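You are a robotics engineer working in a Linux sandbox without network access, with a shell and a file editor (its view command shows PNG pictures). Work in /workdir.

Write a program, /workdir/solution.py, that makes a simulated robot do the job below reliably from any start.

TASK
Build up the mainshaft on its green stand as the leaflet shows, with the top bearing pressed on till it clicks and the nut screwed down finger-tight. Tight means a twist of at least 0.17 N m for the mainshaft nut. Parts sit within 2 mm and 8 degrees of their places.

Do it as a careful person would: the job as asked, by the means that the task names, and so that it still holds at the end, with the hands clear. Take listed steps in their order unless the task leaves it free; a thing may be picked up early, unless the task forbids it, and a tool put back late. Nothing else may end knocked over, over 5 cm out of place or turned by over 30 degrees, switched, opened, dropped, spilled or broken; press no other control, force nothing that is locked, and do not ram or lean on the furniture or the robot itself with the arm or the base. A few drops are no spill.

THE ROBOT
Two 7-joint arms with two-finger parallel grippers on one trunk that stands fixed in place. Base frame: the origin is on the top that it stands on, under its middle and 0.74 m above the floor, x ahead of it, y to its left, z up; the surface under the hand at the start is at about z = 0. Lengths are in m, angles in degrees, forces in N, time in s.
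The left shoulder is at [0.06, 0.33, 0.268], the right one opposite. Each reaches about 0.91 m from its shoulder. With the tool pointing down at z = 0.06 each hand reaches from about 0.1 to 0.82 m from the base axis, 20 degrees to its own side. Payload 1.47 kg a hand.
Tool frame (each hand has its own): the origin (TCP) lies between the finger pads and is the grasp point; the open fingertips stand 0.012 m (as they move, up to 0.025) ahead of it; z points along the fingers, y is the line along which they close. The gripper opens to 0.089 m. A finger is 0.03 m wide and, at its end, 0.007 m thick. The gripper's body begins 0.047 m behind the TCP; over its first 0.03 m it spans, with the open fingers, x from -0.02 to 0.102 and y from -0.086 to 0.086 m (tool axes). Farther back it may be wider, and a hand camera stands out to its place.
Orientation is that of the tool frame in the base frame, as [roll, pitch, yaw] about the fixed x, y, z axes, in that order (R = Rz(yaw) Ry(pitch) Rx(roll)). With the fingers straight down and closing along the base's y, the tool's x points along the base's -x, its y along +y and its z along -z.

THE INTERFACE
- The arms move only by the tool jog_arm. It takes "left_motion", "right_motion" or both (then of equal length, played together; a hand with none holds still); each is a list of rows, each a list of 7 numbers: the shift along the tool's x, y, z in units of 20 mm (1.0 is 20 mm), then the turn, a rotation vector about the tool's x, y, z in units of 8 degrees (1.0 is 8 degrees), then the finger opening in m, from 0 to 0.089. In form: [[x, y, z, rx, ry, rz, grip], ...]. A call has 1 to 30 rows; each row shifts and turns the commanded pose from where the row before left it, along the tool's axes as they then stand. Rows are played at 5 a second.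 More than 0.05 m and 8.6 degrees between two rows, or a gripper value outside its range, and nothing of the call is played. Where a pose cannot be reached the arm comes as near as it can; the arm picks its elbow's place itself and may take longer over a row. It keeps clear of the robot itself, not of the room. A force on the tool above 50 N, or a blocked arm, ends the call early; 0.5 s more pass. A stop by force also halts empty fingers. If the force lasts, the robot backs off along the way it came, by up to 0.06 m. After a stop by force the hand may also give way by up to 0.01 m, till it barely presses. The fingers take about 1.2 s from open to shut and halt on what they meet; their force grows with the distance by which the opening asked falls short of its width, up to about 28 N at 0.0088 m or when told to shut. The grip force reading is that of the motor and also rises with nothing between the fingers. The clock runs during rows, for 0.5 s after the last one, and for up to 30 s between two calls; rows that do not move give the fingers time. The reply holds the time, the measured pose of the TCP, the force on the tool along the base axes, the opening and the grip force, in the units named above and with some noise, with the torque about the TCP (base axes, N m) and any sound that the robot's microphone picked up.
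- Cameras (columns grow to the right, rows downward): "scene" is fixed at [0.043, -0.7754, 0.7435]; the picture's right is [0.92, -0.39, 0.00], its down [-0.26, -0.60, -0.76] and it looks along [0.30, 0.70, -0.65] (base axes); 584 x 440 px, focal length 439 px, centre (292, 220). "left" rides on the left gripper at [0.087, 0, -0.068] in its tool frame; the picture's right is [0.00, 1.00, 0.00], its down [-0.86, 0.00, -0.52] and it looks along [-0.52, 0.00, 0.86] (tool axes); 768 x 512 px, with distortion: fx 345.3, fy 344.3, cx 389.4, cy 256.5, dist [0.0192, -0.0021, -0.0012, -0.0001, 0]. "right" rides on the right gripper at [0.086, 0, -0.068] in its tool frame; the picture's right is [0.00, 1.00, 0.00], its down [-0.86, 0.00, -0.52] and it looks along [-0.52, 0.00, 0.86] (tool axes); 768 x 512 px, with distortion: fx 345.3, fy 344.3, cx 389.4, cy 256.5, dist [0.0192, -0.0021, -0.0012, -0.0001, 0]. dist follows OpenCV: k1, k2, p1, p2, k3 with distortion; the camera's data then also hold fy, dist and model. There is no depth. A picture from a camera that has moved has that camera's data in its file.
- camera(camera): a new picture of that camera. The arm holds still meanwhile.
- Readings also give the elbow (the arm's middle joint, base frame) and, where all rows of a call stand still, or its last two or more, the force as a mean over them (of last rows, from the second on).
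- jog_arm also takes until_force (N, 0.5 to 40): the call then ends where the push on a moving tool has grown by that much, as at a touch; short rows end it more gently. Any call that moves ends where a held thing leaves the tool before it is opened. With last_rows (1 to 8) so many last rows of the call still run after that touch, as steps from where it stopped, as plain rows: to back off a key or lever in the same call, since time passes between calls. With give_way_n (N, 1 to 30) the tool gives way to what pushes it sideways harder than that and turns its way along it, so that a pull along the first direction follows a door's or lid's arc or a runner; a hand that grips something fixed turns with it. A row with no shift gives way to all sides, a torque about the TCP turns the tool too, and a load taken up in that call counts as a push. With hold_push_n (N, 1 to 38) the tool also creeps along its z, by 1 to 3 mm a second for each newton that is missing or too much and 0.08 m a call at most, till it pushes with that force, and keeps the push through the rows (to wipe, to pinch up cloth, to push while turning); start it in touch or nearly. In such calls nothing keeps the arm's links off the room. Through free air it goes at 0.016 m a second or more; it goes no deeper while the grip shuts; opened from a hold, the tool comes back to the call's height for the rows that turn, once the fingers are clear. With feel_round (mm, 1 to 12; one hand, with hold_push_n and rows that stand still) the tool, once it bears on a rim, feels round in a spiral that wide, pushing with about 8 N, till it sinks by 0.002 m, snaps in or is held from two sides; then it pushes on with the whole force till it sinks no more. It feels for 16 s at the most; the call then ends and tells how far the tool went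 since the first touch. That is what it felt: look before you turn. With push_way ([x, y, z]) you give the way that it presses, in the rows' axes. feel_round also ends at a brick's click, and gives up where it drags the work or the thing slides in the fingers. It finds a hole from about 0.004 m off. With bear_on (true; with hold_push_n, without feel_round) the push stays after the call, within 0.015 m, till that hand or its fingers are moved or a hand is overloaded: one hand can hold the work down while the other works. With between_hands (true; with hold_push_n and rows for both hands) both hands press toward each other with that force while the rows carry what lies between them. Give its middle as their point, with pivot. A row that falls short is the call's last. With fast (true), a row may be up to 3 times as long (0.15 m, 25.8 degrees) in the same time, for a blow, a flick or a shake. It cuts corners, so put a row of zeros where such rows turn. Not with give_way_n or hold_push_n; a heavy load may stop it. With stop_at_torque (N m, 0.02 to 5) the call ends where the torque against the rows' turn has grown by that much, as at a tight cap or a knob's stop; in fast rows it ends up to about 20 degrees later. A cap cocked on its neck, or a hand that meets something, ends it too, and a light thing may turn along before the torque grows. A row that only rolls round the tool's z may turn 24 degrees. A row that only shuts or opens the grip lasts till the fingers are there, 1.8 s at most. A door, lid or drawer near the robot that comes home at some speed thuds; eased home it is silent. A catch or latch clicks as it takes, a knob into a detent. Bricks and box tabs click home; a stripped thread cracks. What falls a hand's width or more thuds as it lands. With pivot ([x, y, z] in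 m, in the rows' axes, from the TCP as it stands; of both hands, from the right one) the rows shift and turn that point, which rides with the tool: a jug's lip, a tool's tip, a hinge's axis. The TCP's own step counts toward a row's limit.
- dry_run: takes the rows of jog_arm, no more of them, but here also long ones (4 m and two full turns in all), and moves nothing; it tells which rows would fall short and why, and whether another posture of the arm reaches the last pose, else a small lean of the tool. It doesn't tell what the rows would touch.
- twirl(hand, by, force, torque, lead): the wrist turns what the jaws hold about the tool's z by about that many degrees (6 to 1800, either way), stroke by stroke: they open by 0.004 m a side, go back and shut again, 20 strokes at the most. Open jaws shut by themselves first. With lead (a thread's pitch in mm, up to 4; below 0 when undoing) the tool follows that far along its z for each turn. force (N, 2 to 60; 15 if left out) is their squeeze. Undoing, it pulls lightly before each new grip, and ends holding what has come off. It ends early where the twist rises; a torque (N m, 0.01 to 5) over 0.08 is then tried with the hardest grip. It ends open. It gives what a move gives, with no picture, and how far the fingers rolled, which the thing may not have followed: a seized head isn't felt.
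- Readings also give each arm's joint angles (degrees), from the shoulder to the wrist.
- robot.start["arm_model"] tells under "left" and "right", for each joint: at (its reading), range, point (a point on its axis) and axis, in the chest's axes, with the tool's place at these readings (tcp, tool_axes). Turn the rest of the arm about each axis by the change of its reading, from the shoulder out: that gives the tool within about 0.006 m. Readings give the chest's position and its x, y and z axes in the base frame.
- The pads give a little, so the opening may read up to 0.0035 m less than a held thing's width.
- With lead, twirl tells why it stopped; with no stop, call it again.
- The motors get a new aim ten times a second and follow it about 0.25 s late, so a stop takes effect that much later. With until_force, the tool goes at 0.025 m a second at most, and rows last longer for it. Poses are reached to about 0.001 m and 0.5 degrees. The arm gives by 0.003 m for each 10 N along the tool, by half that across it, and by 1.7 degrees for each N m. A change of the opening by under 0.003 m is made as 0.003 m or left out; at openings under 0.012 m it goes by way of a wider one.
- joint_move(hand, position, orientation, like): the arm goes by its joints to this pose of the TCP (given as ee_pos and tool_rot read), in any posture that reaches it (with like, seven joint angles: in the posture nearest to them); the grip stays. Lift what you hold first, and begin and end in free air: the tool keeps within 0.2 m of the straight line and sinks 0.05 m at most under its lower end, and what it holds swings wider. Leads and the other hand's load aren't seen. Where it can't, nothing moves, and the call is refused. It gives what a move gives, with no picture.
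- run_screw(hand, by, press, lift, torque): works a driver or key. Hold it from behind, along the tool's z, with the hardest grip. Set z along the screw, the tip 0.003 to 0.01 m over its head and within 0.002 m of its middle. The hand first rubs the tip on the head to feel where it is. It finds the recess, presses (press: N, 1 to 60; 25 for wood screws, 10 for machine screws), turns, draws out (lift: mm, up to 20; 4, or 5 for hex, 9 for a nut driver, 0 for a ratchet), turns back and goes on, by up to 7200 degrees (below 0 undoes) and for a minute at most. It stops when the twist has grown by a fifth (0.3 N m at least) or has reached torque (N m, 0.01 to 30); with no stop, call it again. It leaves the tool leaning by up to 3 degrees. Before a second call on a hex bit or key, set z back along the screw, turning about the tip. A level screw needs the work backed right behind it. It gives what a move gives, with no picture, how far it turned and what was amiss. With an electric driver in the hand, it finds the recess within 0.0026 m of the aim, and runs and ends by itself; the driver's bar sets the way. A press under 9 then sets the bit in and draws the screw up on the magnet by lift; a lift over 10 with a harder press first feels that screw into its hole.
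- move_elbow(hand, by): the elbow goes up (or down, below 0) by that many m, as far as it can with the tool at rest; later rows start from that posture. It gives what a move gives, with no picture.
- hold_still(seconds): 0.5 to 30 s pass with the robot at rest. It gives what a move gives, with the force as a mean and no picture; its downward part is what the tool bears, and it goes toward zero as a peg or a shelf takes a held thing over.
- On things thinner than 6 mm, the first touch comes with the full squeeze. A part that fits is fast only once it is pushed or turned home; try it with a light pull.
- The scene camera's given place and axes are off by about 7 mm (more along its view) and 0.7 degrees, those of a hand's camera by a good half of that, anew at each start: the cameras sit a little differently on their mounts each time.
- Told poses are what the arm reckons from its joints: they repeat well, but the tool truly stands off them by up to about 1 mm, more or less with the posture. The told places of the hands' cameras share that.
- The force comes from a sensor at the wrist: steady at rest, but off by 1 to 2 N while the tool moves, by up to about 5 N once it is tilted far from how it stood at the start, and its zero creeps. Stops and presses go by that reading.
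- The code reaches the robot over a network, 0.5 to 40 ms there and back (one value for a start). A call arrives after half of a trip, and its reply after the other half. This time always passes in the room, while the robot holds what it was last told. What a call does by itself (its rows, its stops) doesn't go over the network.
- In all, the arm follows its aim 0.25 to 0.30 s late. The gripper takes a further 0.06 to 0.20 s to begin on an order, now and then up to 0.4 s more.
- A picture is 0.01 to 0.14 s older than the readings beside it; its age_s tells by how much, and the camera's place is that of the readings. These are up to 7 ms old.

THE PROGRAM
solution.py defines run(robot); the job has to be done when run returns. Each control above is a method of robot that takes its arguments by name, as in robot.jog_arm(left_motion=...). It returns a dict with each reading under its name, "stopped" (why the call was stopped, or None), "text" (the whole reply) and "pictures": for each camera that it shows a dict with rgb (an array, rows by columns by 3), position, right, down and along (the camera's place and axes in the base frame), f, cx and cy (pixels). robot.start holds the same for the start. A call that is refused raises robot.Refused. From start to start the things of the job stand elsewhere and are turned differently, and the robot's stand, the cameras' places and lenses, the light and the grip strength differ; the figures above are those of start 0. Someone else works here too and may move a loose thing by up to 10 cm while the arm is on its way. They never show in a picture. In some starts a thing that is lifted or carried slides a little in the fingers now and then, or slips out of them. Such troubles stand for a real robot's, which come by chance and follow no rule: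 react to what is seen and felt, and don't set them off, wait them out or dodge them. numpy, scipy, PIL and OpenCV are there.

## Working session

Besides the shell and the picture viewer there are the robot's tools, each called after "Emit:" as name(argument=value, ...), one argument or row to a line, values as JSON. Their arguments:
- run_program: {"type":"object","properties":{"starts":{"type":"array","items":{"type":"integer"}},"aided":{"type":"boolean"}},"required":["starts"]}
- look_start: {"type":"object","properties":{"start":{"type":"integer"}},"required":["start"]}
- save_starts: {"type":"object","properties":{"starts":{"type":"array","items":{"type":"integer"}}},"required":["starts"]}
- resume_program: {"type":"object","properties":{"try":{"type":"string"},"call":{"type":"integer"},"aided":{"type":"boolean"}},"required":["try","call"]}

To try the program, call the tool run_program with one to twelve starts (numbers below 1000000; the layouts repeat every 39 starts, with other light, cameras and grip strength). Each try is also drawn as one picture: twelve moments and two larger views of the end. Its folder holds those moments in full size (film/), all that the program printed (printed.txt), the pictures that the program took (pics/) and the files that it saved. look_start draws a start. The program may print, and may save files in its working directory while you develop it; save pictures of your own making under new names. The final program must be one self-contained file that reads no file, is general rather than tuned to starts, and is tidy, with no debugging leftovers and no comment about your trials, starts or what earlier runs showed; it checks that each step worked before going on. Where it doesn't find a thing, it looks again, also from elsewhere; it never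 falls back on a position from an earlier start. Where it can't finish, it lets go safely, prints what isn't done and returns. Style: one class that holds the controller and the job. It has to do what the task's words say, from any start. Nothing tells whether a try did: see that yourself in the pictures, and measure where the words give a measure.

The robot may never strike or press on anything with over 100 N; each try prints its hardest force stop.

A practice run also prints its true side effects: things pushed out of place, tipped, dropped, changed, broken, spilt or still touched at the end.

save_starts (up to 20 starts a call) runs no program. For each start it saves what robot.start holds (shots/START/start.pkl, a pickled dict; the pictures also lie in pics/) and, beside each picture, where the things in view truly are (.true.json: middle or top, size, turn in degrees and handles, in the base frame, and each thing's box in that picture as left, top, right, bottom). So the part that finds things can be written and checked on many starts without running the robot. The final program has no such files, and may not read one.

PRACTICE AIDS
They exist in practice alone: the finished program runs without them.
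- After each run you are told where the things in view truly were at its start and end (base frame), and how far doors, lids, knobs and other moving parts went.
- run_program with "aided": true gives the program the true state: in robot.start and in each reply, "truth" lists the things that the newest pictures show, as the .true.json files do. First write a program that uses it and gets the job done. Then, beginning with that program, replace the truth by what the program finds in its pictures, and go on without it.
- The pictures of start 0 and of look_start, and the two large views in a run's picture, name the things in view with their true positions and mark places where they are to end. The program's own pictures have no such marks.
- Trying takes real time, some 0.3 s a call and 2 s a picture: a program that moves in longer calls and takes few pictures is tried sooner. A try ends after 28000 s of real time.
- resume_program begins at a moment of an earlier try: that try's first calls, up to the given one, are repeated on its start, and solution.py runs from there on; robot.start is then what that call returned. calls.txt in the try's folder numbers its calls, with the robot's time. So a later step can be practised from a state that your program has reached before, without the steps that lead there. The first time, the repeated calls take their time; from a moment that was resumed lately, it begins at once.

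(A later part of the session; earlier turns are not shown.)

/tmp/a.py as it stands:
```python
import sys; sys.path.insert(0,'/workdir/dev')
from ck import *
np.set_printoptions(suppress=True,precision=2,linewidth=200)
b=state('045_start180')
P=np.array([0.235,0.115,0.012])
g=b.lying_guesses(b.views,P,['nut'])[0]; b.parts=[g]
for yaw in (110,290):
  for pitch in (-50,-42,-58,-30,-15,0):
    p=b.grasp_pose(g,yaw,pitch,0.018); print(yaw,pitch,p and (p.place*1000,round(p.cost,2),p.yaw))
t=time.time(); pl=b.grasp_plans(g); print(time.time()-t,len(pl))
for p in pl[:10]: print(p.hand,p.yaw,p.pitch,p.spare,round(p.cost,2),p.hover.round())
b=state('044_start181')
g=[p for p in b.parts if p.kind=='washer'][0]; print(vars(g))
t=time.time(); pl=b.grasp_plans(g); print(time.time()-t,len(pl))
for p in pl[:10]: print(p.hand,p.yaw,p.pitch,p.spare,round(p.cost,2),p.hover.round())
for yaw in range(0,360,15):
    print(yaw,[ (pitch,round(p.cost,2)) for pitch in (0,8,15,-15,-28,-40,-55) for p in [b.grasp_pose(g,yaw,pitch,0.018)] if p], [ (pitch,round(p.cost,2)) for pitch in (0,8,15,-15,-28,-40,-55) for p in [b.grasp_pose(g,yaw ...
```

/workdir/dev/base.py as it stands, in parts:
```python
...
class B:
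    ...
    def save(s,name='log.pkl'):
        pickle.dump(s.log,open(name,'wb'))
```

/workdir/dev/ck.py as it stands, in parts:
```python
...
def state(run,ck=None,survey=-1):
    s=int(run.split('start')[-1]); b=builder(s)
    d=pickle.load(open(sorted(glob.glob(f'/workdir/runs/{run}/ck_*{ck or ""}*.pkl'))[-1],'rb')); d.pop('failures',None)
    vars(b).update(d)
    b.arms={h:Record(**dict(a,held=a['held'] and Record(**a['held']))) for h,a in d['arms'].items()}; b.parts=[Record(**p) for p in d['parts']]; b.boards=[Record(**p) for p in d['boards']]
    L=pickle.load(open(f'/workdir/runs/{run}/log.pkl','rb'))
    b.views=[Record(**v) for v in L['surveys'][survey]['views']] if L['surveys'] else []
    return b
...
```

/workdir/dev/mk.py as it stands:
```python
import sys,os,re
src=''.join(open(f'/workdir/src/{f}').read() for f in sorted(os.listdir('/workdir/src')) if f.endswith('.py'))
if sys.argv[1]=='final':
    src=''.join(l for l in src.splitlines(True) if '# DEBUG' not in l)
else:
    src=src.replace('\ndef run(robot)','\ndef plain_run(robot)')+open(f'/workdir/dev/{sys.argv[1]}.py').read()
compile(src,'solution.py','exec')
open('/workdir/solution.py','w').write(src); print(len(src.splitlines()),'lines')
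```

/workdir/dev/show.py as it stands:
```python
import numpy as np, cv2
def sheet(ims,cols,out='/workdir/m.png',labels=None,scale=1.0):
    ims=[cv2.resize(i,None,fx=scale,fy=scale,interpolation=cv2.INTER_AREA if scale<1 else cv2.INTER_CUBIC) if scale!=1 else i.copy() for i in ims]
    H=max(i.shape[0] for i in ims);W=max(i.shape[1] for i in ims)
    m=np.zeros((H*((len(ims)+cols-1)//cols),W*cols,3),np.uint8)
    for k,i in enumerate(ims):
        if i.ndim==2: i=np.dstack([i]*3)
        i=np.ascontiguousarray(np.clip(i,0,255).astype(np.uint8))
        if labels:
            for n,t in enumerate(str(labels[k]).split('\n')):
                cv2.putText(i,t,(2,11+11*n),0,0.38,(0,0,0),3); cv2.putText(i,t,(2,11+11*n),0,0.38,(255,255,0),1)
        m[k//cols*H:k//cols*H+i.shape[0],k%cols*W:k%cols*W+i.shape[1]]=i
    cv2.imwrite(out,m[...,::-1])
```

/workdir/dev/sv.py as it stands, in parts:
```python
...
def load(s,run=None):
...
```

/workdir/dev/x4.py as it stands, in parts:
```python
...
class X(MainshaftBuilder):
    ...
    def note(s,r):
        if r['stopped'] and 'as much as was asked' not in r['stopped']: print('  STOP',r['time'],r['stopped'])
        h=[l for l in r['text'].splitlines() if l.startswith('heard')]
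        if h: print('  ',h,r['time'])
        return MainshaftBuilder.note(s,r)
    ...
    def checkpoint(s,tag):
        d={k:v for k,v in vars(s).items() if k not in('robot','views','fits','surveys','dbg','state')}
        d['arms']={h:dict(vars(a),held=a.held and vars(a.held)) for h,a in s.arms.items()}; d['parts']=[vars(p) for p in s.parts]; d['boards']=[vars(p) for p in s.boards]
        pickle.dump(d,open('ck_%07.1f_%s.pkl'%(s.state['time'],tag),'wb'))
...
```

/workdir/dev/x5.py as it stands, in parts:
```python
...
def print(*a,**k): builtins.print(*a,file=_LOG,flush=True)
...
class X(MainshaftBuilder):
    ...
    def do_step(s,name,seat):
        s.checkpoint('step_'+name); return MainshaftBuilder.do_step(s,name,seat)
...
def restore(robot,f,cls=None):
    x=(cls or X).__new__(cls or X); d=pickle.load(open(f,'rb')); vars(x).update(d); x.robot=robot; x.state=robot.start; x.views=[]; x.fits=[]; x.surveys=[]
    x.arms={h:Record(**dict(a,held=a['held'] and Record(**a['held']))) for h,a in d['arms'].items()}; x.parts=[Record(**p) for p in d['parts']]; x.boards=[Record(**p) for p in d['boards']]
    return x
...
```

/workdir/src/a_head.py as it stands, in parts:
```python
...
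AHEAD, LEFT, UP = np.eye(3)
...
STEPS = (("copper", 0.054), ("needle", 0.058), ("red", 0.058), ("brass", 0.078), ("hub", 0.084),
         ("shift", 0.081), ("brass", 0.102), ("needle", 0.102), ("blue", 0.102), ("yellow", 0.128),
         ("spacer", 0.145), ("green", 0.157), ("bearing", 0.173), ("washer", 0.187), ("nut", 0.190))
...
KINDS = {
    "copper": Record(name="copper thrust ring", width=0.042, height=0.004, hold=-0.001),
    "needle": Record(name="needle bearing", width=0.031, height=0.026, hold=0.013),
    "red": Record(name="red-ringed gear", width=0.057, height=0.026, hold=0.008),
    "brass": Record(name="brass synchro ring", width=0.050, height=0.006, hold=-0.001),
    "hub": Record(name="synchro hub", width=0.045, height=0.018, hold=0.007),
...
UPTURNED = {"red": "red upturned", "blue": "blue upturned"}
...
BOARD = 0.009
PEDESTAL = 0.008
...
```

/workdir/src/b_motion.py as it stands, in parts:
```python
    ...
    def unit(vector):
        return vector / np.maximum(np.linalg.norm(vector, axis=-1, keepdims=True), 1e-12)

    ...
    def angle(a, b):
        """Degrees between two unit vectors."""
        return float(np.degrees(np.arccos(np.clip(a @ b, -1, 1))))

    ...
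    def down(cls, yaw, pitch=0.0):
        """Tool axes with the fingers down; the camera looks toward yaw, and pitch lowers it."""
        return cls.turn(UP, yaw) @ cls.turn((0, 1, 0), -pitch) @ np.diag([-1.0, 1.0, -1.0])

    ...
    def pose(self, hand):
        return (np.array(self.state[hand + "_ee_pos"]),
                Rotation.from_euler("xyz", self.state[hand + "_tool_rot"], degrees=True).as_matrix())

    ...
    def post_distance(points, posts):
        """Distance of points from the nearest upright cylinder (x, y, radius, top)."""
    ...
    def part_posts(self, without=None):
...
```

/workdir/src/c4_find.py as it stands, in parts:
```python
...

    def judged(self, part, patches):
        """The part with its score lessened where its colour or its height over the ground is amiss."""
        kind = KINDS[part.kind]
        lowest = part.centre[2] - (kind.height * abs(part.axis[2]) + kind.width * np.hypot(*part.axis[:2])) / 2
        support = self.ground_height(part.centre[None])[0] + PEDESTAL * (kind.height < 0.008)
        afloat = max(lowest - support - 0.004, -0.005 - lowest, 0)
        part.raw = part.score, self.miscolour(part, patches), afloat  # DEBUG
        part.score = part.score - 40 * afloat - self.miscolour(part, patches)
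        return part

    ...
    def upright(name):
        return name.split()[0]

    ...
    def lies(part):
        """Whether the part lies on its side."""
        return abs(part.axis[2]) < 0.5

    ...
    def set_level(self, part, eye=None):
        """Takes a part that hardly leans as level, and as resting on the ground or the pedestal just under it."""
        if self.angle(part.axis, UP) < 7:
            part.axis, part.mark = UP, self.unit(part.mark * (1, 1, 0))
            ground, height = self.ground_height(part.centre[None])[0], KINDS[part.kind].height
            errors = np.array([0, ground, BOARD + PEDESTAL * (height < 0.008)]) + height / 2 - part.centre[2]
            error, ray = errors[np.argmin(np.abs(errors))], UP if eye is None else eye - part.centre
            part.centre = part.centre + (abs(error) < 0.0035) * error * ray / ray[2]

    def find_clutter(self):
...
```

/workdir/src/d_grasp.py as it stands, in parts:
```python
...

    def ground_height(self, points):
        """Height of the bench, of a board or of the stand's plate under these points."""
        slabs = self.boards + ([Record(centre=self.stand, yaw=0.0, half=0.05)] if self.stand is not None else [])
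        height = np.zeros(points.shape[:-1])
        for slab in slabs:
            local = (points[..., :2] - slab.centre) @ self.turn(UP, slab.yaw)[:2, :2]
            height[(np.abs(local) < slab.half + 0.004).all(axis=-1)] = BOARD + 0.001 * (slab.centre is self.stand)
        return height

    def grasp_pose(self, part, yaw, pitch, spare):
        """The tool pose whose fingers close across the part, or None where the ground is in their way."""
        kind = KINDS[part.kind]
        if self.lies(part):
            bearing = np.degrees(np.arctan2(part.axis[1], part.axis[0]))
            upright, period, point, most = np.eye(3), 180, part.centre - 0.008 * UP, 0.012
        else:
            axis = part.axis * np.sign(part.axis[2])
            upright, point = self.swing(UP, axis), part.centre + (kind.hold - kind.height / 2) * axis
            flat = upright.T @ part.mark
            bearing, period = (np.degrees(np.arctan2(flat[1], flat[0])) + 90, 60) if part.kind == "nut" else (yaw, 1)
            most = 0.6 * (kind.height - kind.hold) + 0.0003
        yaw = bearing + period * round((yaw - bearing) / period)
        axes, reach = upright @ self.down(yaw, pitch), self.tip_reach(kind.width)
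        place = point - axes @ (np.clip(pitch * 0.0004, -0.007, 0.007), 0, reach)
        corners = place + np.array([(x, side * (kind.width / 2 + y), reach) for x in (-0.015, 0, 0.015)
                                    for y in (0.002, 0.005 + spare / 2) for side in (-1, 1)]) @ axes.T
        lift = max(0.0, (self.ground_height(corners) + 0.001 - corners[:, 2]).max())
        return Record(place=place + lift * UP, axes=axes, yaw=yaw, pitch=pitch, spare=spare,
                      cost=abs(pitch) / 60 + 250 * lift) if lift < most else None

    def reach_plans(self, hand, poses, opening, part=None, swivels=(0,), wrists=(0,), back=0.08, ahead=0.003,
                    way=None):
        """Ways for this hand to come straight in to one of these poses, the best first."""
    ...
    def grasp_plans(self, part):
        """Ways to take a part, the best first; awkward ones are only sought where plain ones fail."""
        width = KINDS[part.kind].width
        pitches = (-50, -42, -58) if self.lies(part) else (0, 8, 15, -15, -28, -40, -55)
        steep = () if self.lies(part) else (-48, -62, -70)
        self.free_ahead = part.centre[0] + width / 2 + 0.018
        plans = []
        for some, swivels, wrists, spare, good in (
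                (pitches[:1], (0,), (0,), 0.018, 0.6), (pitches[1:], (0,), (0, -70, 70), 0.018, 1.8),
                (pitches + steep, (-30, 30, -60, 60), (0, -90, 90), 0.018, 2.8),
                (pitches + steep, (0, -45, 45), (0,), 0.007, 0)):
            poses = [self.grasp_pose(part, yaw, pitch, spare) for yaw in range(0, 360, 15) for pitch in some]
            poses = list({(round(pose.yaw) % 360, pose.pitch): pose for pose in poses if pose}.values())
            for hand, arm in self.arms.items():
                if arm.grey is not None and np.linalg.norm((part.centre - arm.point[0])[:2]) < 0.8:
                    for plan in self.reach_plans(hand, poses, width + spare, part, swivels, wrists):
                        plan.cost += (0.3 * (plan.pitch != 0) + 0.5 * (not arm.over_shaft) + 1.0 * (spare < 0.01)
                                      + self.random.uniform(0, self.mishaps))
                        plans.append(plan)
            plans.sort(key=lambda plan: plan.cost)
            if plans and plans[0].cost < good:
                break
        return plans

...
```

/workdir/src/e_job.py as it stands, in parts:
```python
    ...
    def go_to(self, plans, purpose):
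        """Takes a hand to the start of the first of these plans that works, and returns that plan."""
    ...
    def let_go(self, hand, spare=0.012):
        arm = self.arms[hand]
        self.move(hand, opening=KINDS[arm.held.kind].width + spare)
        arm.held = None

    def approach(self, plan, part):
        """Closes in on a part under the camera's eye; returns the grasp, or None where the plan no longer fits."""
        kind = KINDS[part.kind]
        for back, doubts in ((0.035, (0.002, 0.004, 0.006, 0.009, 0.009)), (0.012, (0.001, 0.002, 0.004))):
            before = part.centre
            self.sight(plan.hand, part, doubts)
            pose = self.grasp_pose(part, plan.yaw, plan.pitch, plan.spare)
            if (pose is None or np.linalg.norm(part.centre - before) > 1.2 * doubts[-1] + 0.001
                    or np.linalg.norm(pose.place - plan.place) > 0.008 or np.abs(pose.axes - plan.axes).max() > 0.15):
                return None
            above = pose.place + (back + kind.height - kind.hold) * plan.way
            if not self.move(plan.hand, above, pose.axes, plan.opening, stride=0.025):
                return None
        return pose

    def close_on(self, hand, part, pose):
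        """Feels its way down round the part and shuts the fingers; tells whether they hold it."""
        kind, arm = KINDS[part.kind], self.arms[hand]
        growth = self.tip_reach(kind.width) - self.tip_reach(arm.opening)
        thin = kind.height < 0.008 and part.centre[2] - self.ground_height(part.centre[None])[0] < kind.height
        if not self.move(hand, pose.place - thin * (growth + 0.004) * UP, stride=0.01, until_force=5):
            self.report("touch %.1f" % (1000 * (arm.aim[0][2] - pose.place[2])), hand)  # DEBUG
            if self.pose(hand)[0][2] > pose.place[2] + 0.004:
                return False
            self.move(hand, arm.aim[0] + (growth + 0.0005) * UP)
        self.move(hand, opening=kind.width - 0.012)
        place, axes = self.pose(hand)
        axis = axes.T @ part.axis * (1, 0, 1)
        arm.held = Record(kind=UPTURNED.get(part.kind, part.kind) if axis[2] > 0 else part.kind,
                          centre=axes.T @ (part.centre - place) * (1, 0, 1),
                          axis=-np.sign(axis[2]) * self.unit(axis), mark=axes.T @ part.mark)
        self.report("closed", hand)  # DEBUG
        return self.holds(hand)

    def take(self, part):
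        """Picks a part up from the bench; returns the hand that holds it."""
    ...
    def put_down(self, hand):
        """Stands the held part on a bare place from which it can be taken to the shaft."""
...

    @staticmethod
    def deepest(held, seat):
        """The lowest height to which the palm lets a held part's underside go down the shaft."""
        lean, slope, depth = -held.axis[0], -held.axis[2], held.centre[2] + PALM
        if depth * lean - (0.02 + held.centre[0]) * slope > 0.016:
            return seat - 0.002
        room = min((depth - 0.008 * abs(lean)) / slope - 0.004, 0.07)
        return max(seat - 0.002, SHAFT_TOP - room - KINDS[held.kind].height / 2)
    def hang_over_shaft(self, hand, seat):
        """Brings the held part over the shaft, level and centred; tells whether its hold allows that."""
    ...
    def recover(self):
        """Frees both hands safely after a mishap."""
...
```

```bash
cd /workdir; tail -2 runs/044_start181/calls.txt; tail -2 runs/045_start180/calls.txt; cat > dev/x5_tail.py <<'E'

def run(robot):
    import glob
    t=robot.start['time']
    x=restore(robot,glob.glob('/workdir/runs/%s/ck_*surveyed.pkl'%('045_start180' if t<1000 else '044_start181'))[0])
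    x.failures=(RuntimeError, ValueError, IndexError, robot.Refused)
    for h,a in x.arms.items(): a.aim=x.pose(h)
    x.mishaps=5
    x.random=np.random.default_rng(1)
    try:
        x.mishaps=0
        x.do_step(*STEPS[-len(x.needed)])
    except RuntimeError as e: print('FAILED',e)
    finally: pickle.dump(dict(fits=x.fits,surveys=x.surveys[:3]),open('log.pkl','wb'))
E
cat dev/x4.py dev/x5_tail.py > dev/x5.py; python dev/mk.py x5; cat dev/fits.py
```

```text
907 1133.5 s joint_move
908 1133.5 s camera
776 984.2 s joint_move
777 984.2 s camera
1782 lines
import sys; sys.path.insert(0,'/workdir/dev')
from sv import *
from show import sheet
def getfits(run):
    L=pickle.load(open(glob.glob(f'/workdir/runs/{run}/log.pkl')[0],'rb'))
    return [(tag,Record(**f),Record(**v),t) for tag,f,v,t in L['fits']],L
if __name__=='__main__':
    b=builder(0); ims=[];labs=[]
    for arg in sys.argv[1:]:
        run,ids=arg.split(':'); F,_=getfits(run)
        for i in (range(len(F)) if ids=='all' else [k for k in range(len(F)) if ids in F[k][0]+' '+F[k][1].kind] if not ids[0].isdigit() else map(int,ids.split(','))):
            tag,f,v,t=F[i]; ims.append(draw(b,f,Record(view=v),220,R=min(v.rgb.shape[0]/2,345*1.0*max(KINDS[f.kind].width,0.036)/((f.centre-v.eye)@v.axes[2])))); labs.append('%s #%d %s %s\n%.2f z%.1f t%.0f'%(run.split('start')[-1],i,tag,f.kind,f.score,f.centre[2]*1000,b.angle(f.axis,UP)))
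    sheet(ims,6,labels=labs)
```

Emit:
resume_program(
  try="044_start181",
  call=908,
  aided=true,
)

```text
start 181: the program ran to its end; ended at 1141 s after 5 calls; force stops 0; side effects: none; picture: runs/046_start181/film.png
truly, at the start (base frame, m): copper thrust ring middle [0.24, -0.12, 0.019], turned -90.0 degrees; needle bearing middle [0.155, 0.072, 0.013], turned -46.0 degrees; red-ringed gear middle [0.43, 0.19, 0.022], turned 38.0 degrees; brass synchro ring middle [0.24, 0.12, 0.02], turned -57.0 degrees; synchro hub middle [0.44, -0.276, 0.018], turned 112.0 degrees; grooved shift sleeve middle [0.409, -0.003, 0.012], turned -62.0 degrees; brass synchro ring middle [0.325, -0.205, 0.02], turned -24.0 degrees; needle bearing middle [0.093, 0.024, 0.013], turned -118.0 degrees; blue-ringed gear middle [0.292, -0.41, 0.013], turned -21.0 degrees; yellow-ringed gear middle [0.18, 0.212, 0.013], turned 97.0 degrees; distance sleeve middle [0.328, 0.231, 0.015], turned -159.0 degrees; green-ringed gear middle [0.21, -0.054, 0.012], turned -165.0 degrees; black lock washer middle [0.325, 0.29, 0.019], turned 53.0 degrees; mainshaft bearing middle [0.125, -0.075, 0.007], turned -24.0 degrees; mainshaft nut middle [0.367, 0.099, 0.016], turned -57.0 degrees; left gear board middle [0.325, 0.205, 0.009], turned -90.0 degrees
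truly, at the end (base frame, m): red-ringed gear middle [0.279, 0.001, 0.071], turned 6.0 degrees; brass synchro ring middle [0.279, 0.001, 0.081], turned -85.0 degrees; grooved shift sleeve middle [0.28, 0.001, 0.093], turned -32.0 degrees; brass synchro ring middle [0.28, 0.0, 0.105], turned 8.0 degrees; blue-ringed gear middle [0.28, 0.0, 0.115], turned 70.0 degrees; yellow-ringed gear middle [0.28, 0.0, 0.137], turned 30.0 degrees; distance sleeve middle [0.28, 0.0, 0.151], turned -163.0 degrees; green-ringed gear middle [0.28, 0.0, 0.165], turned 91.0 degrees; black lock washer middle [0.316, 0.065, 0.007], turned 146.0 degrees; mainshaft bearing middle [0.28, 0.0, 0.18], turned -46.0 degrees; mainshaft nut middle [0.367, 0.099, 0.016], turned -57.0 degrees; left gear board middle [0.325, 0.205, 0.009], turned -90.0 degrees; right gear board middle [0.325, -0.205, 0.009], turned -90.0 degrees; pump gear middle [0.26, 0.41, 0.036], turned -90.0 degrees; mainshaft leaflet middle [0.621, -0.079, 0.133], turned -91.0 degrees; wooden gear block middle [0.26, 0.41, 0.013], turned -90.0 degrees
```

```bash
cd /workdir; cp dev/final_v1.py solution.py; cat runs/046_start181/log.txt; python dev/fits.py 046_start181:all; grep -n "def sheet" -A12 dev/show.py
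```

```text
plan right 270 8 0.018 2.83 [ 64.  25.   1. 102. -13.  72. -19.]
  #0 sight washer [316.7  61.8   3.4] tilt 23 score 0.65
FAILED no way was found to the lock washer
2:def sheet(ims,cols,out='/workdir/m.png',labels=None,scale=1.0):
3-    ims=[cv2.resize(i,None,fx=scale,fy=scale,interpolation=cv2.INTER_AREA if scale<1 else cv2.INTER_CUBIC) if scale!=1 else i.copy() for i in ims]
4-    H=max(i.shape[0] for i in ims);W=max(i.shape[1] for i in ims)
5-    m=np.zeros((H*((len(ims)+cols-1)//cols),W*cols,3),np.uint8)
6-    for k,i in enumerate(ims):
7-        if i.ndim==2: i=np.dstack([i]*3)
8-        i=np.ascontiguousarray(np.clip(i,0,255).astype(np.uint8))
9-        if labels:
10-            for n,t in enumerate(str(labels[k]).split('\n')):
11-                cv2.putText(i,t,(2,11+11*n),0,0.38,(0,0,0),3); cv2.putText(i,t,(2,11+11*n),0,0.38,(255,255,0),1)
12-        m[k//cols*H:k//cols*H+i.shape[0],k%cols*W:k%cols*W+i.shape[1]]=i
13-    cv2.imwrite(out,m[...,::-1])
```

View /workdir/m.png

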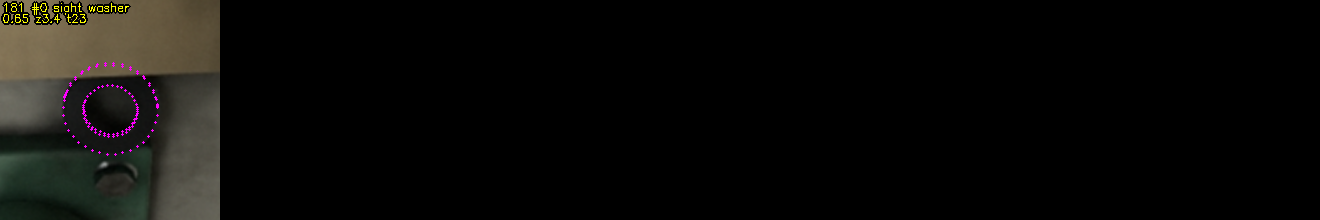

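```bash
cd /workdir; ls runs/046_start181/pics; python - <<'E'
import json,glob
for f in glob.glob('/workdir/runs/046_start181/pics/*.json'): print(f, str(json.load(open(f)))[:200])
E
```

```text
968_right.json
968_right.png
972_right.json
972_right.png
/workdir/runs/046_start181/pics/968_right.json {'position': [0.3876, -0.3812, 0.3005], 'right': [0.6273, 0.7787, 0.0011], 'down': [0.7742, -0.6238, 0.108], 'along': [0.0848, -0.0669, -0.9941], 'f': 345.3, 'cx': 389.4, 'cy': 256.5, 'fy': 344.3, 'di
/workdir/runs/046_start181/pics/972_right.json {'position': [0.3106, 0.1915, 0.1384], 'right': [0.9986, 0.0044, 0.0539], 'down': [-0.0412, -0.5843, 0.8105], 'along': [0.0351, -0.8115, -0.5832], 'f': 345.3, 'cx': 389.4, 'cy': 256.5, 'fy': 344.3, 'd
```

```bash
cd /workdir; grep -l "slipped out" runs/*/log.txt | wc -l; for f in $(grep -l "slipped out" runs/0[23]*/log.txt runs/040*/log.txt); do echo "## $f"; grep -B4 -A3 "slipped out" $f | cut -c1-170 | grep -v "^  #" | grep -E "STOP|heard|closed|Mishap|gauge|lower" ; done | head -120
```

```text
19
## runs/022_start4/log.txt
  closed r 136.9 -479.6 31.2  F [0.4, 0.3, 0.1] -0.01 w 0.0451 27.7 
  STOP 261.1 stopped (right hand): the held thing left the tool; the commanded pose is now the measured one
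   ['heard: thud'] 261.1
Mishap: the synchro hub slipped out of the fingers.
## runs/027_start17/log.txt
  closed l 153.9 64.0 34.0  F [1.1, 0.3, 0.5] 0.01 w 0.0599 27.7 
  STOP 409.4 stopped in row 3 (left hand): the held thing left the tool; the commanded pose is now the measured one
Mishap: the shift sleeve slipped out of the fingers.
## runs/029_start116/log.txt
  closed r 141.4 -457.7 31.4  F [0.0, 0.7, 0.4] 0.04 w 0.0464 28.0 
  STOP 1021.4 stopped (right hand): the held thing left the tool; the commanded pose is now the measured one
   ['heard: thud'] 1021.4
Mishap: the mainshaft bearing slipped out of the fingers.
## runs/029_start80/log.txt
  closed l 337.7 386.0 41.1  F [-0.8, -1.5, -0.1] 0.02 w 0.0304 28.4 
  STOP 874.9 stopped (left hand): the held thing left the tool; the commanded pose is now the measured one
Mishap: the lock washer slipped out of the fingers.
## runs/029_start88/log.txt
  closed l 284.4 55.3 132.7  F [0.7, -0.4, 2.3] 0.02 w 0.0492 27.1 
  gauge 10.03 l 277.6 49.6 219.1 TOUCH F [0.3, 0.7, -0.2] 0.03 w 0.0492 27.1 
Mishap: the brass synchro ring slipped out of the fingers.
## runs/029_start91/log.txt
  closed r 323.8 -305.2 38.9  F [0.1, -0.6, 0.8] 0.0 w 0.05 28.0 
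  STOP 271.7 stopped in row 3 (right hand): the held thing left the tool; the commanded pose is now the measured one
Mishap: the brass synchro ring slipped out of the fingers.
  closed r 465.2 -533.7 26.2  F [0.4, -0.5, 0.7] -0.02 w 0.0464 27.9 
  STOP 1013.8 stopped in row 3 (right hand): the held thing left the tool; the commanded pose is now the measured one
Mishap: the mainshaft bearing slipped out of the fingers.
## runs/032_start120/log.txt
  closed r 411.2 -132.6 37.5  F [0.2, -0.5, -0.1] -0.02 w 0.0308 28.1 
  STOP 504.0 stopped in row 3 (right hand): the held thing left the tool; the commanded pose is now the measured one
Mishap: the needle bearing slipped out of the fingers.
  closed r 126.6 -428.0 29.0  F [0.4, -0.3, 0.3] -0.01 w 0.0468 27.8 
  STOP 939.6 stopped (right hand): the held thing left the tool; the commanded pose is now the measured one
   ['heard: thud'] 939.6
Mishap: the mainshaft bearing slipped out of the fingers.
  closed r 342.4 -185.7 34.7  F [-0.1, -0.6, -0.4] -0.02 w 0.046 28.2 
  STOP 1020.2 stopped in row 3 (right hand): the held thing left the tool; the commanded pose is now the measured one
Mishap: the mainshaft bearing slipped out of the fingers.
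## runs/032_start122/log.txt
  closed l 189.8 239.7 37.9  F [0.1, 0.1, 0.1] -0.01 w 0.0333 27.8 
  STOP 857.7 stopped in row 3 (left hand): the held thing left the tool; the commanded pose is now the measured one
Mishap: the distance sleeve slipped out of the fingers.
## runs/032_start132/log.txt
  closed r 287.7 -527.8 36.7  F [0.0, -0.8, 0.4] 0.0 w 0.052 27.3 
  STOP 583.7 stopped in row 3 (right hand): the held thing left the tool; the commanded pose is now the measured one
Mishap: the blue-ringed gear slipped out of the fingers.
  closed r 107.6 213.1 28.0  F [-0.1, -0.2, 0.4] -0.01 w 0.0332 27.2 
  STOP 772.8 stopped in row 3 (right hand): the held thing left the tool; the commanded pose is now the measured one
Mishap: the distance sleeve slipped out of the fingers.
## runs/032_start133/log.txt
  closed l 240.6 19.9 38.7  F [0.1, 0.3, 1.0] 0.01 w 0.0505 28.2 
  STOP 252.6 stopped in row 3 (left hand): the held thing left the tool; the commanded pose is now the measured one
Mishap: the brass synchro ring slipped out of the fingers.
  closed l 349.8 80.3 43.0  F [-0.1, -0.4, 0.0] 0.02 w 0.0591 27.8 
  STOP 442.3 stopped in row 3 (left hand): the held thing left the tool; the commanded pose is now the measured one
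Mishap: the shift sleeve slipped out of the fingers.
## runs/032_start135/log.txt
  closed r 226.2 -217.7 40.7  F [0.1, 0.1, 0.8] 0.01 w 0.0413 28.5 ['head pan, tilt: [-16.6, 66.7]']
  STOP 118.7 stopped in row 3 (right hand): the held thing left the tool; the commanded pose is now the measured one
Mishap: the copper thrust ring slipped out of the fingers.
## runs/032_start136/log.txt
  closed r 342.1 -393.1 36.3  F [0.0, -1.3, 0.7] 0.02 w 0.0447 27.8 
  STOP 371.3 stopped in row 3 (right hand): the held thing left the tool; the commanded pose is now the measured one
Mishap: the synchro hub slipped out of the fingers.
## runs/032_start137/log.txt
  closed l 248.4 315.7 37.8  F [-0.1, -0.4, 1.1] 0.0 w 0.0239 28.0 
  STOP 876.8 stopped (left hand): the held thing left the tool; the commanded pose is now the measured one
   ['heard: thud'] 876.8
Mishap: the mainshaft nut slipped out of the fingers.
## runs/033_start142/log.txt
  closed r 325.2 -206.2 39.0  F [-0.5, 0.3, 0.3] 0.01 w 0.05 27.8 
  STOP 441.2 stopped in row 3 (right hand): the held thing left the tool; the commanded pose is now the measured one
Mishap: the brass synchro ring slipped out of the fingers.
## runs/033_start148/log.txt
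  closed r 408.0 -93.9 25.9  F [0.2, 0.2, 0.6] 0.0 w 0.0469 27.8 
  STOP 968.7 stopped (right hand): the held thing left the tool; the commanded pose is now the measured one
   ['heard: thud'] 968.7
Mishap: the mainshaft bearing slipped out of the fingers.
## runs/033_start154/log.txt
  gauge 14.60 r 282.4 -98.4 212.0 TOUCH F [0.0, -1.5, 0.0] -0.24 w 0.0496 27.3 ['head pan, tilt: [-15.8, 64.3]']
  STOP 937.7 stopped in row 3 (right hand): the held thing left the tool; the commanded pose is now the measured one
Mishap: the brass synchro ring slipped out of the fingers.
## runs/033_start155/log.txt
  gauge -14.53 l 286.4 -110.6 215.5 TOUCH F [-0.8, 1.3, 0.2] 0.01 w 0.048 25.3 
  gauge 12.50 l 268.8 -105.6 216.8 TOUCH F [0.0, 0.7, -0.1] 0.01 w 0.048 24.8 
  STOP 281.9 stopped in row 3 (left hand): the held thing left the tool; the commanded pose is now the measured one
Mishap: the brass synchro ring slipped out of the fingers.
## runs/040_start156/log.txt
  closed r 181.8 -405.1 26.9  F [0.2, -0.1, -0.4] -0.01 w 0.0456 27.7 
  STOP 858.3 stopped (right hand): the held thing left the tool; the commanded pose is now the measured one
   ['heard: thud'] 858.3
Mishap: the mainshaft bearing slipped out of the fingers.
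  closed r 374.2 -100.3 34.6  F [-0.6, -0.3, -0.6] 0.0 w 0.0452 28.4 
  STOP 944.6 stopped (right hand): the held thing left the tool; the commanded pose is now the measured one
   ['heard: thud'] 944.6
Mishap: the mainshaft bearing slipped out of the fingers.
## runs/040_start166/log.txt
  closed r 335.8 -48.1 44.6  F [-1.7, -0.1, 0.8] 0.0 w 0.0516 27.8 
  STOP 628.7 stopped (right hand): the held thing left the tool; the commanded pose is now the measured one
   ['heard: thud'] 628.7
Mishap: the blue-ringed gear slipped out of the fingers.
```

```bash
cd /workdir; df -h /workdir | tail -1; nproc; cat > /tmp/b.py <<'E'
import re,glob,json,numpy as np
from PIL import Image, ImageDraw
ims=[]
for run,P,lo in (('042_start181',(0.316,0.065,0.007),850),('042_start180',(0.235,0.115,0.012),716)):
    L=[l.split() for l in open(f'/workdir/runs/{run}/calls.txt') if l.strip()]
    cams=[i for i,l in enumerate(L) if l[-1]=='camera']
    fs=sorted([f for f in glob.glob(f'/workdir/runs/{run}/pics/*.png') if not f.split('/')[-1].startswith('000')],key=lambda f:int(f.split('/')[-1].split('_')[0]))
    print(len(cams),len(fs))
    for i,f in zip(cams,fs):
        if i>lo and L[i-1][-1] in('dry_run','jog_arm'):
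            im=Image.open(f).convert('RGB'); j=json.load(open(f[:-3]+'json')); p=np.array(j['position']); A=np.array([j['right'],j['down'],j['along']])
            l=A@(np.array(P)-p); u=j['cx']+j['f']*l[0]/l[2]; v=j['cy']+j['f']*l[1]/l[2]
            d=ImageDraw.Draw(im); d.ellipse((u-45,v-45,u+45,v+45),outline=(255,0,255)); d.text((5,5),f'{run} {i}',fill=(255,255,0))
            ims.append(im.resize((512,341)))
M=Image.new('RGB',(512*3,341*((len(ims)+2)//3)))
for i,im in enumerate(ims): M.paste(im,(512*(i%3),341*(i//3)))
M.save('/workdir/m.png')
E
python /tmp/b.py
```

```text
/dev/vda        252G   13G   69G  16% /
2
247 247
208 208
```

View /workdir/m.png

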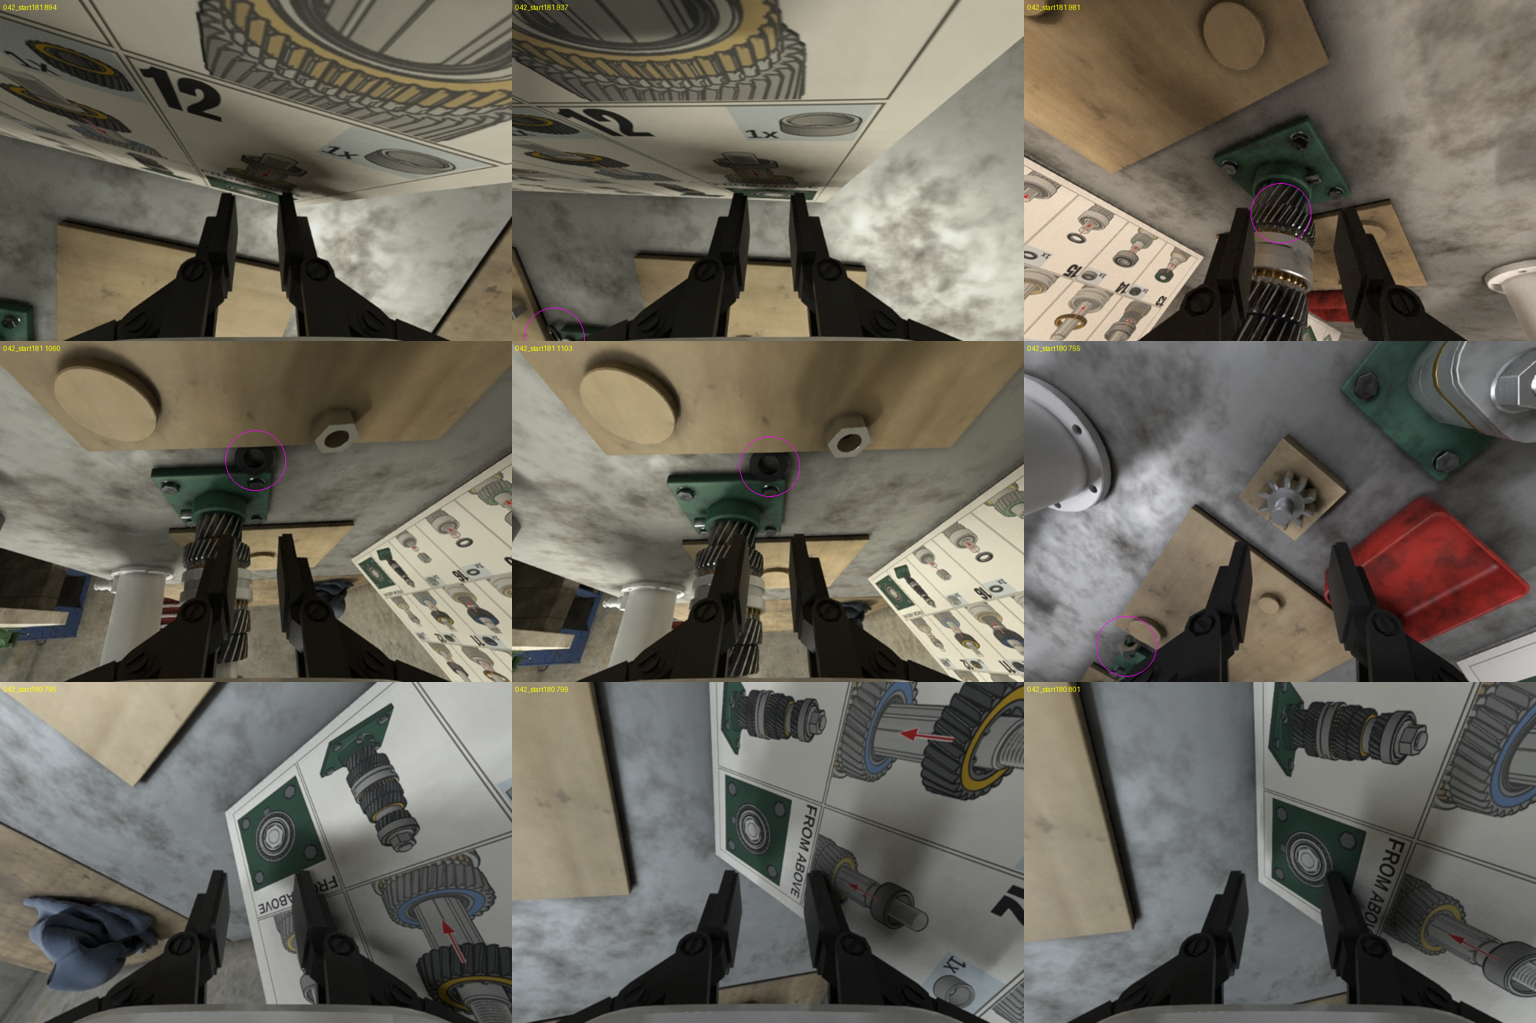

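```bash
cd /workdir; git init -q . 2>/dev/null; cp -r src dev/src_v1; rm -rf .git; python - <<'E'
import re
def sub(f,a,b):
    s=open(f).read(); assert s.count(a)==1,(f,a,s.count(a)); open(f,'w').write(s.replace(a,b))
f='src/d_grasp.py'
sub(f,'''    def ground_height(self, points):
        """Height of the bench, of a board or of the stand's plate under these points."""''','''    def ground_height(self, points, margin=0.004):
        """Height of the bench, of a board or of the stand's plate under these points or just beside them."""''')
sub(f,'slab.half + 0.004).all','slab.half + margin).all')
sub(f,'(self.ground_height(corners) + 0.001','(self.ground_height(corners, spare / 4.5) + 0.001')
sub(f,'''cost=abs(pitch) / 60 + 250 * lift) if lift < most else None''','''cost=abs(pitch) / 60 + 250 * lift + 2 * (self.lies(part) and pitch > -30)) if lift < most else None''')
sub(f,'''        steep = () if self.lies(part) else (-48, -62, -70)''','''        awkward = (0, 15, -15) if self.lies(part) else (-48, -62, -70)''')
sub(f,'''(pitches + steep, (-30, 30, -60, 60)''','''(pitches + awkward, (-30, 30, -60, 60)''')
sub(f,'''(pitches + steep, (0, -45, 45)''','''(pitches + awkward, (0, -45, 45)''')
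f='src/e_job.py'
sub(f,'''        axis = axes.T @ part.axis * (1, 0, 1)
        arm.held = Record(kind=UPTURNED.get(part.kind, part.kind) if axis[2] > 0 else part.kind,
                          centre=axes.T @ (part.centre - place) * (1, 0, 1),
                          axis=-np.sign(axis[2]) * self.unit(axis), mark=axes.T @ part.mark)
''','''        axis = self.unit(axes.T @ part.axis * (1, 0, 1))
        flipped = axis[2] > 0.36 * axis[0]
        arm.held = Record(kind=UPTURNED.get(part.kind, part.kind) if flipped else part.kind,
                          centre=axes.T @ (part.centre - place) * (1, 0, 1),
                          axis=-axis if flipped else axis, mark=axes.T @ part.mark)
''')
f='src/c4_find.py'
sub(f,'''        kind = KINDS[part.kind]
        lowest = part.centre[2] - (kind.height * abs(part.axis[2]) + kind.width * np.hypot(*part.axis[:2])) / 2
        support = self.ground_height(part.centre[None])[0] + PEDESTAL * (kind.height < 0.008)
''','''        lowest = self.lowest(part)
        support = self.ground_height(part.centre[None])[0] + PEDESTAL * (KINDS[part.kind].height < 0.008)
''')
sub(f,'''    def judged(self, part, patches):''','''    @staticmethod
    def lowest(part):
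        """The height of the part's lowest point."""
        kind = KINDS[part.kind]
        return part.centre[2] - (kind.height * abs(part.axis[2]) + kind.width * np.hypot(*part.axis[:2])) / 2

    def judged(self, part, patches):''')
sub(f,'''        """Takes a part that hardly leans as level, and as resting on the ground or the pedestal just under it."""
        if self.angle(part.axis, UP) < 7:
            part.axis, part.mark = UP, self.unit(part.mark * (1, 1, 0))
            ground, height = self.ground_height(part.centre[None])[0], KINDS[part.kind].height
            errors = np.array([0, ground, BOARD + PEDESTAL * (height < 0.008)]) + height / 2 - part.centre[2]
            error, ray = errors[np.argmin(np.abs(errors))], UP if eye is None else eye - part.centre
            part.centre = part.centre + (abs(error) < 0.0035) * error * ray / ray[2]
''','''        """Takes a part that hardly leans as level, and any part as resting on the ground or pedestal just under it."""
        if self.angle(part.axis, UP) < 7:
            part.axis, part.mark = UP, self.unit(part.mark * (1, 1, 0))
        ground, height = self.ground_height(part.centre[None])[0], KINDS[part.kind].height
        errors = np.array([0, ground, BOARD + PEDESTAL * (height < 0.008)]) - self.lowest(part)
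        error, ray = errors[np.argmin(np.abs(errors))], UP if eye is None else eye - part.centre
        if abs(error) < 0.0035 or errors[0] > 0:
            part.centre = part.centre + error * ray / ray[2]
''')
E
cat > dev/x6_tail.py <<'E'

import os,sys
sys.path.insert(0,'/workdir/dev'); import truth as TR
class D(X):
    def picture(s,h):
        shot={}
        class R:
            def camera(_,**k): shot.update(real.camera(**k)); return shot
        real=s.robot; s.robot=R()
        try: v=X.picture(s,h)
        finally: s.robot=real
        for t in shot.get('truth',[]):
            if t['name'] in TR.SHORT:
                k=TR.SHORT[t['name']]; c=np.array(t['centre'])
                s.seen=[u for u in s.seen if not(u[0]==k and np.linalg.norm(u[1]-c)<0.02)]+[(k,c,t['tilt'],t['yaw'])]
        return v
    def survey(s):
        s.seen=[]; X.survey(s); s.surveys[-1]['truth']=list(s.seen); s.surveys[-1]['parts']=[dict(vars(p)) for p in s.parts]; s.surveys[-1]['boards']=[vars(p) for p in s.boards]
        s.truth=list(s.seen)
        pickle.dump(s.surveys[-1],open('sv%d.pkl'%(len(s.surveys)-1),'wb')); s.surveys[-1]=None
    def drop(s,part,rng):
        h=s.take(part); arm=s.arms[h]
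        for _ in range(30):
            a=rng.uniform(50,310); r=rng.uniform(0.045,0.1) if rng.random()<0.6 else rng.uniform(0.1,0.2)
            at=np.r_[s.stand+r*np.array([np.cos(np.radians(a)),np.sin(np.radians(a))]),rng.uniform(0.09,0.26)]
            if s.post_distance(at[None]*(1,1,0),s.part_posts())[0]<0.03: continue
            pitch=rng.choice([0,-20,-40,-55])
            poses=[Record(place=at,axes=s.down(y,pitch),cost=0.0) for y in range(0,360,30)]
            plans=s.reach_plans(h,poses,0.07,back=0.0,way=UP)
            if plans and plans[0].cost<1.5: break
        s.go_to(plans,'drop'); s.let_go(h); s.note(s.robot.hold_still(seconds=1.5)); arm.way_out=None
        print('DROPPED',part.kind,at*1000,pitch)
def run(robot):
    x=D(robot); x.fits=[]; x.surveys=[]; x.seen=[]; n=int(os.getcwd().split('start')[-1]); rng=np.random.default_rng(n)
    try:
        x.survey(); x.stack_top=0.187
        for rnd in range(3):
            kinds=list(rng.choice(['nut','washer','needle','spacer','brass','copper','bearing','green','hub','yellow','shift','blue','red'],4,replace=False,p=np.array([4,4,2,2,1,1,2,1,1,1,1,1,1])/22))
            gone=[]
            for k in kinds:
                try:
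                    P=[p for p in x.parts if x.upright(p.kind)==k and p.score>0.55]
                    if P:
                        rest=[t[1] for t in x.truth if t[0]==k and np.linalg.norm(t[1]-P[0].centre)>0.02]
                        x.drop(P[0],rng); gone.append((k,rest))
                except x.failures as e: print('drop failed',k,repr(e)); x.recover()
            x.survey(); x.checkpoint('round%d'%rnd)
            for k,rest in gone:
                T=[t for t in x.truth if t[0]==k and all(np.linalg.norm(t[1]-c)>0.02 for c in rest)]
                if not T: print('RESULT',n,rnd,k,'out of sight'); continue
                t=T[0]; P=[p for p in x.parts if x.upright(p.kind)==k and np.linalg.norm((p.centre-t[1])[:2])<0.012]
                tag='RESULT %d %d %s rel %s tilt %.0f:'%(n,rnd,k,(t[1]-np.r_[x.stand,0])*1000,t[2])
                if not P: print(tag,'NOT FOUND'); continue
                try:
                    for step in range(3):
                        h=x.take(P[0]); ok=x.hang_over_shaft(h,dict(STEPS)[k]); x.put_down(h); P=x.parts[-1:]
                        if ok: break
                    print(tag,'ok' if ok else 'NO HOLD',step)
                except x.failures as e: print(tag,'FAILED',repr(e)); x.recover()
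    finally:
        print('sim',x.state['time']); pickle.dump(dict(fits=x.fits,surveys=[]),open('log.pkl','wb'))
E
cat dev/x4.py dev/x6_tail.py > dev/x6.py; python dev/mk.py x6; python /tmp/a.py 2>&1 | grep -E "^(left|right|[0-9.]+ [0-9]+$)" | head -30
```

```text
1836 lines
0.347456693649292 43
right 290.8323885625696 0 0.018 6.39 [ 34.  13.  36. 124. -10.  46. -35.]
right 290.8323885625696 0 0.018 6.39 [ 34.  13.  36. 124. -10.  46. -35.]
right 290.8323885625696 0 0.018 6.39 [ 34.  13.  36. 124. -10.  46. -35.]
right 290.8323885625696 0 0.018 6.42 [103.  12. -36. 124.  10.  46. -50.]
right 290.8323885625696 0 0.018 6.42 [103.  12. -36. 124.  10.  46. -50.]
right 290.8323885625696 0 0.018 6.42 [103.  12. -36. 124.  10.  46. -50.]
left 290.8323885625696 0 0.018 6.63 [ 28. -32.  25. 163.  18.  47. 148.]
left 290.8323885625696 0 0.018 6.63 [ 28. -32.  25. 163.  18.  47. 148.]
left 290.8323885625696 0 0.018 6.73 [  7. -40.  47. 162.  36.  53. 134.]
left 290.8323885625696 0 0.018 6.73 [  7. -40.  47. 162.  36.  53. 134.]
0.36128664016723633 90
right 270 8 0.018 2.83 [ 64.  25.   1. 102. -13.  72. -19.]
right 270 8 0.018 2.83 [ 64.  25.   1. 102. -13.  72. -19.]
right 270 8 0.018 2.83 [ 64.  25.   1. 102. -13.  72. -19.]
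left 270 8 0.018 2.92 [ 42. -19.  -0. 163.  40.  23.  96.]
left 270 8 0.018 2.92 [ 42. -19.  -0. 163.  40.  23.  96.]
left 270 8 0.018 2.92 [ 42. -19.  -0. 163.  40.  23.  96.]
right 270 15 0.018 3.11 [ 66.  32.   1.  93. -15.  82. -18.]
right 270 15 0.018 3.11 [ 66.  32.   1.  93. -15.  82. -18.]
right 270 15 0.018 3.11 [ 66.  32.   1.  93. -15.  82. -18.]
left 270 15 0.018 3.2 [ 40. -20.  -1. 164.  58.  24.  77.]
```

```bash
cd /workdir; sed -i 's/x.hang_over_shaft(h,dict(STEPS)\[k\])/x.hang_over_shaft(h,0.187)/' dev/x6_tail.py; cat dev/x4.py dev/x6_tail.py > dev/x6.py; python dev/mk.py x6
```

```text
1836 lines
```

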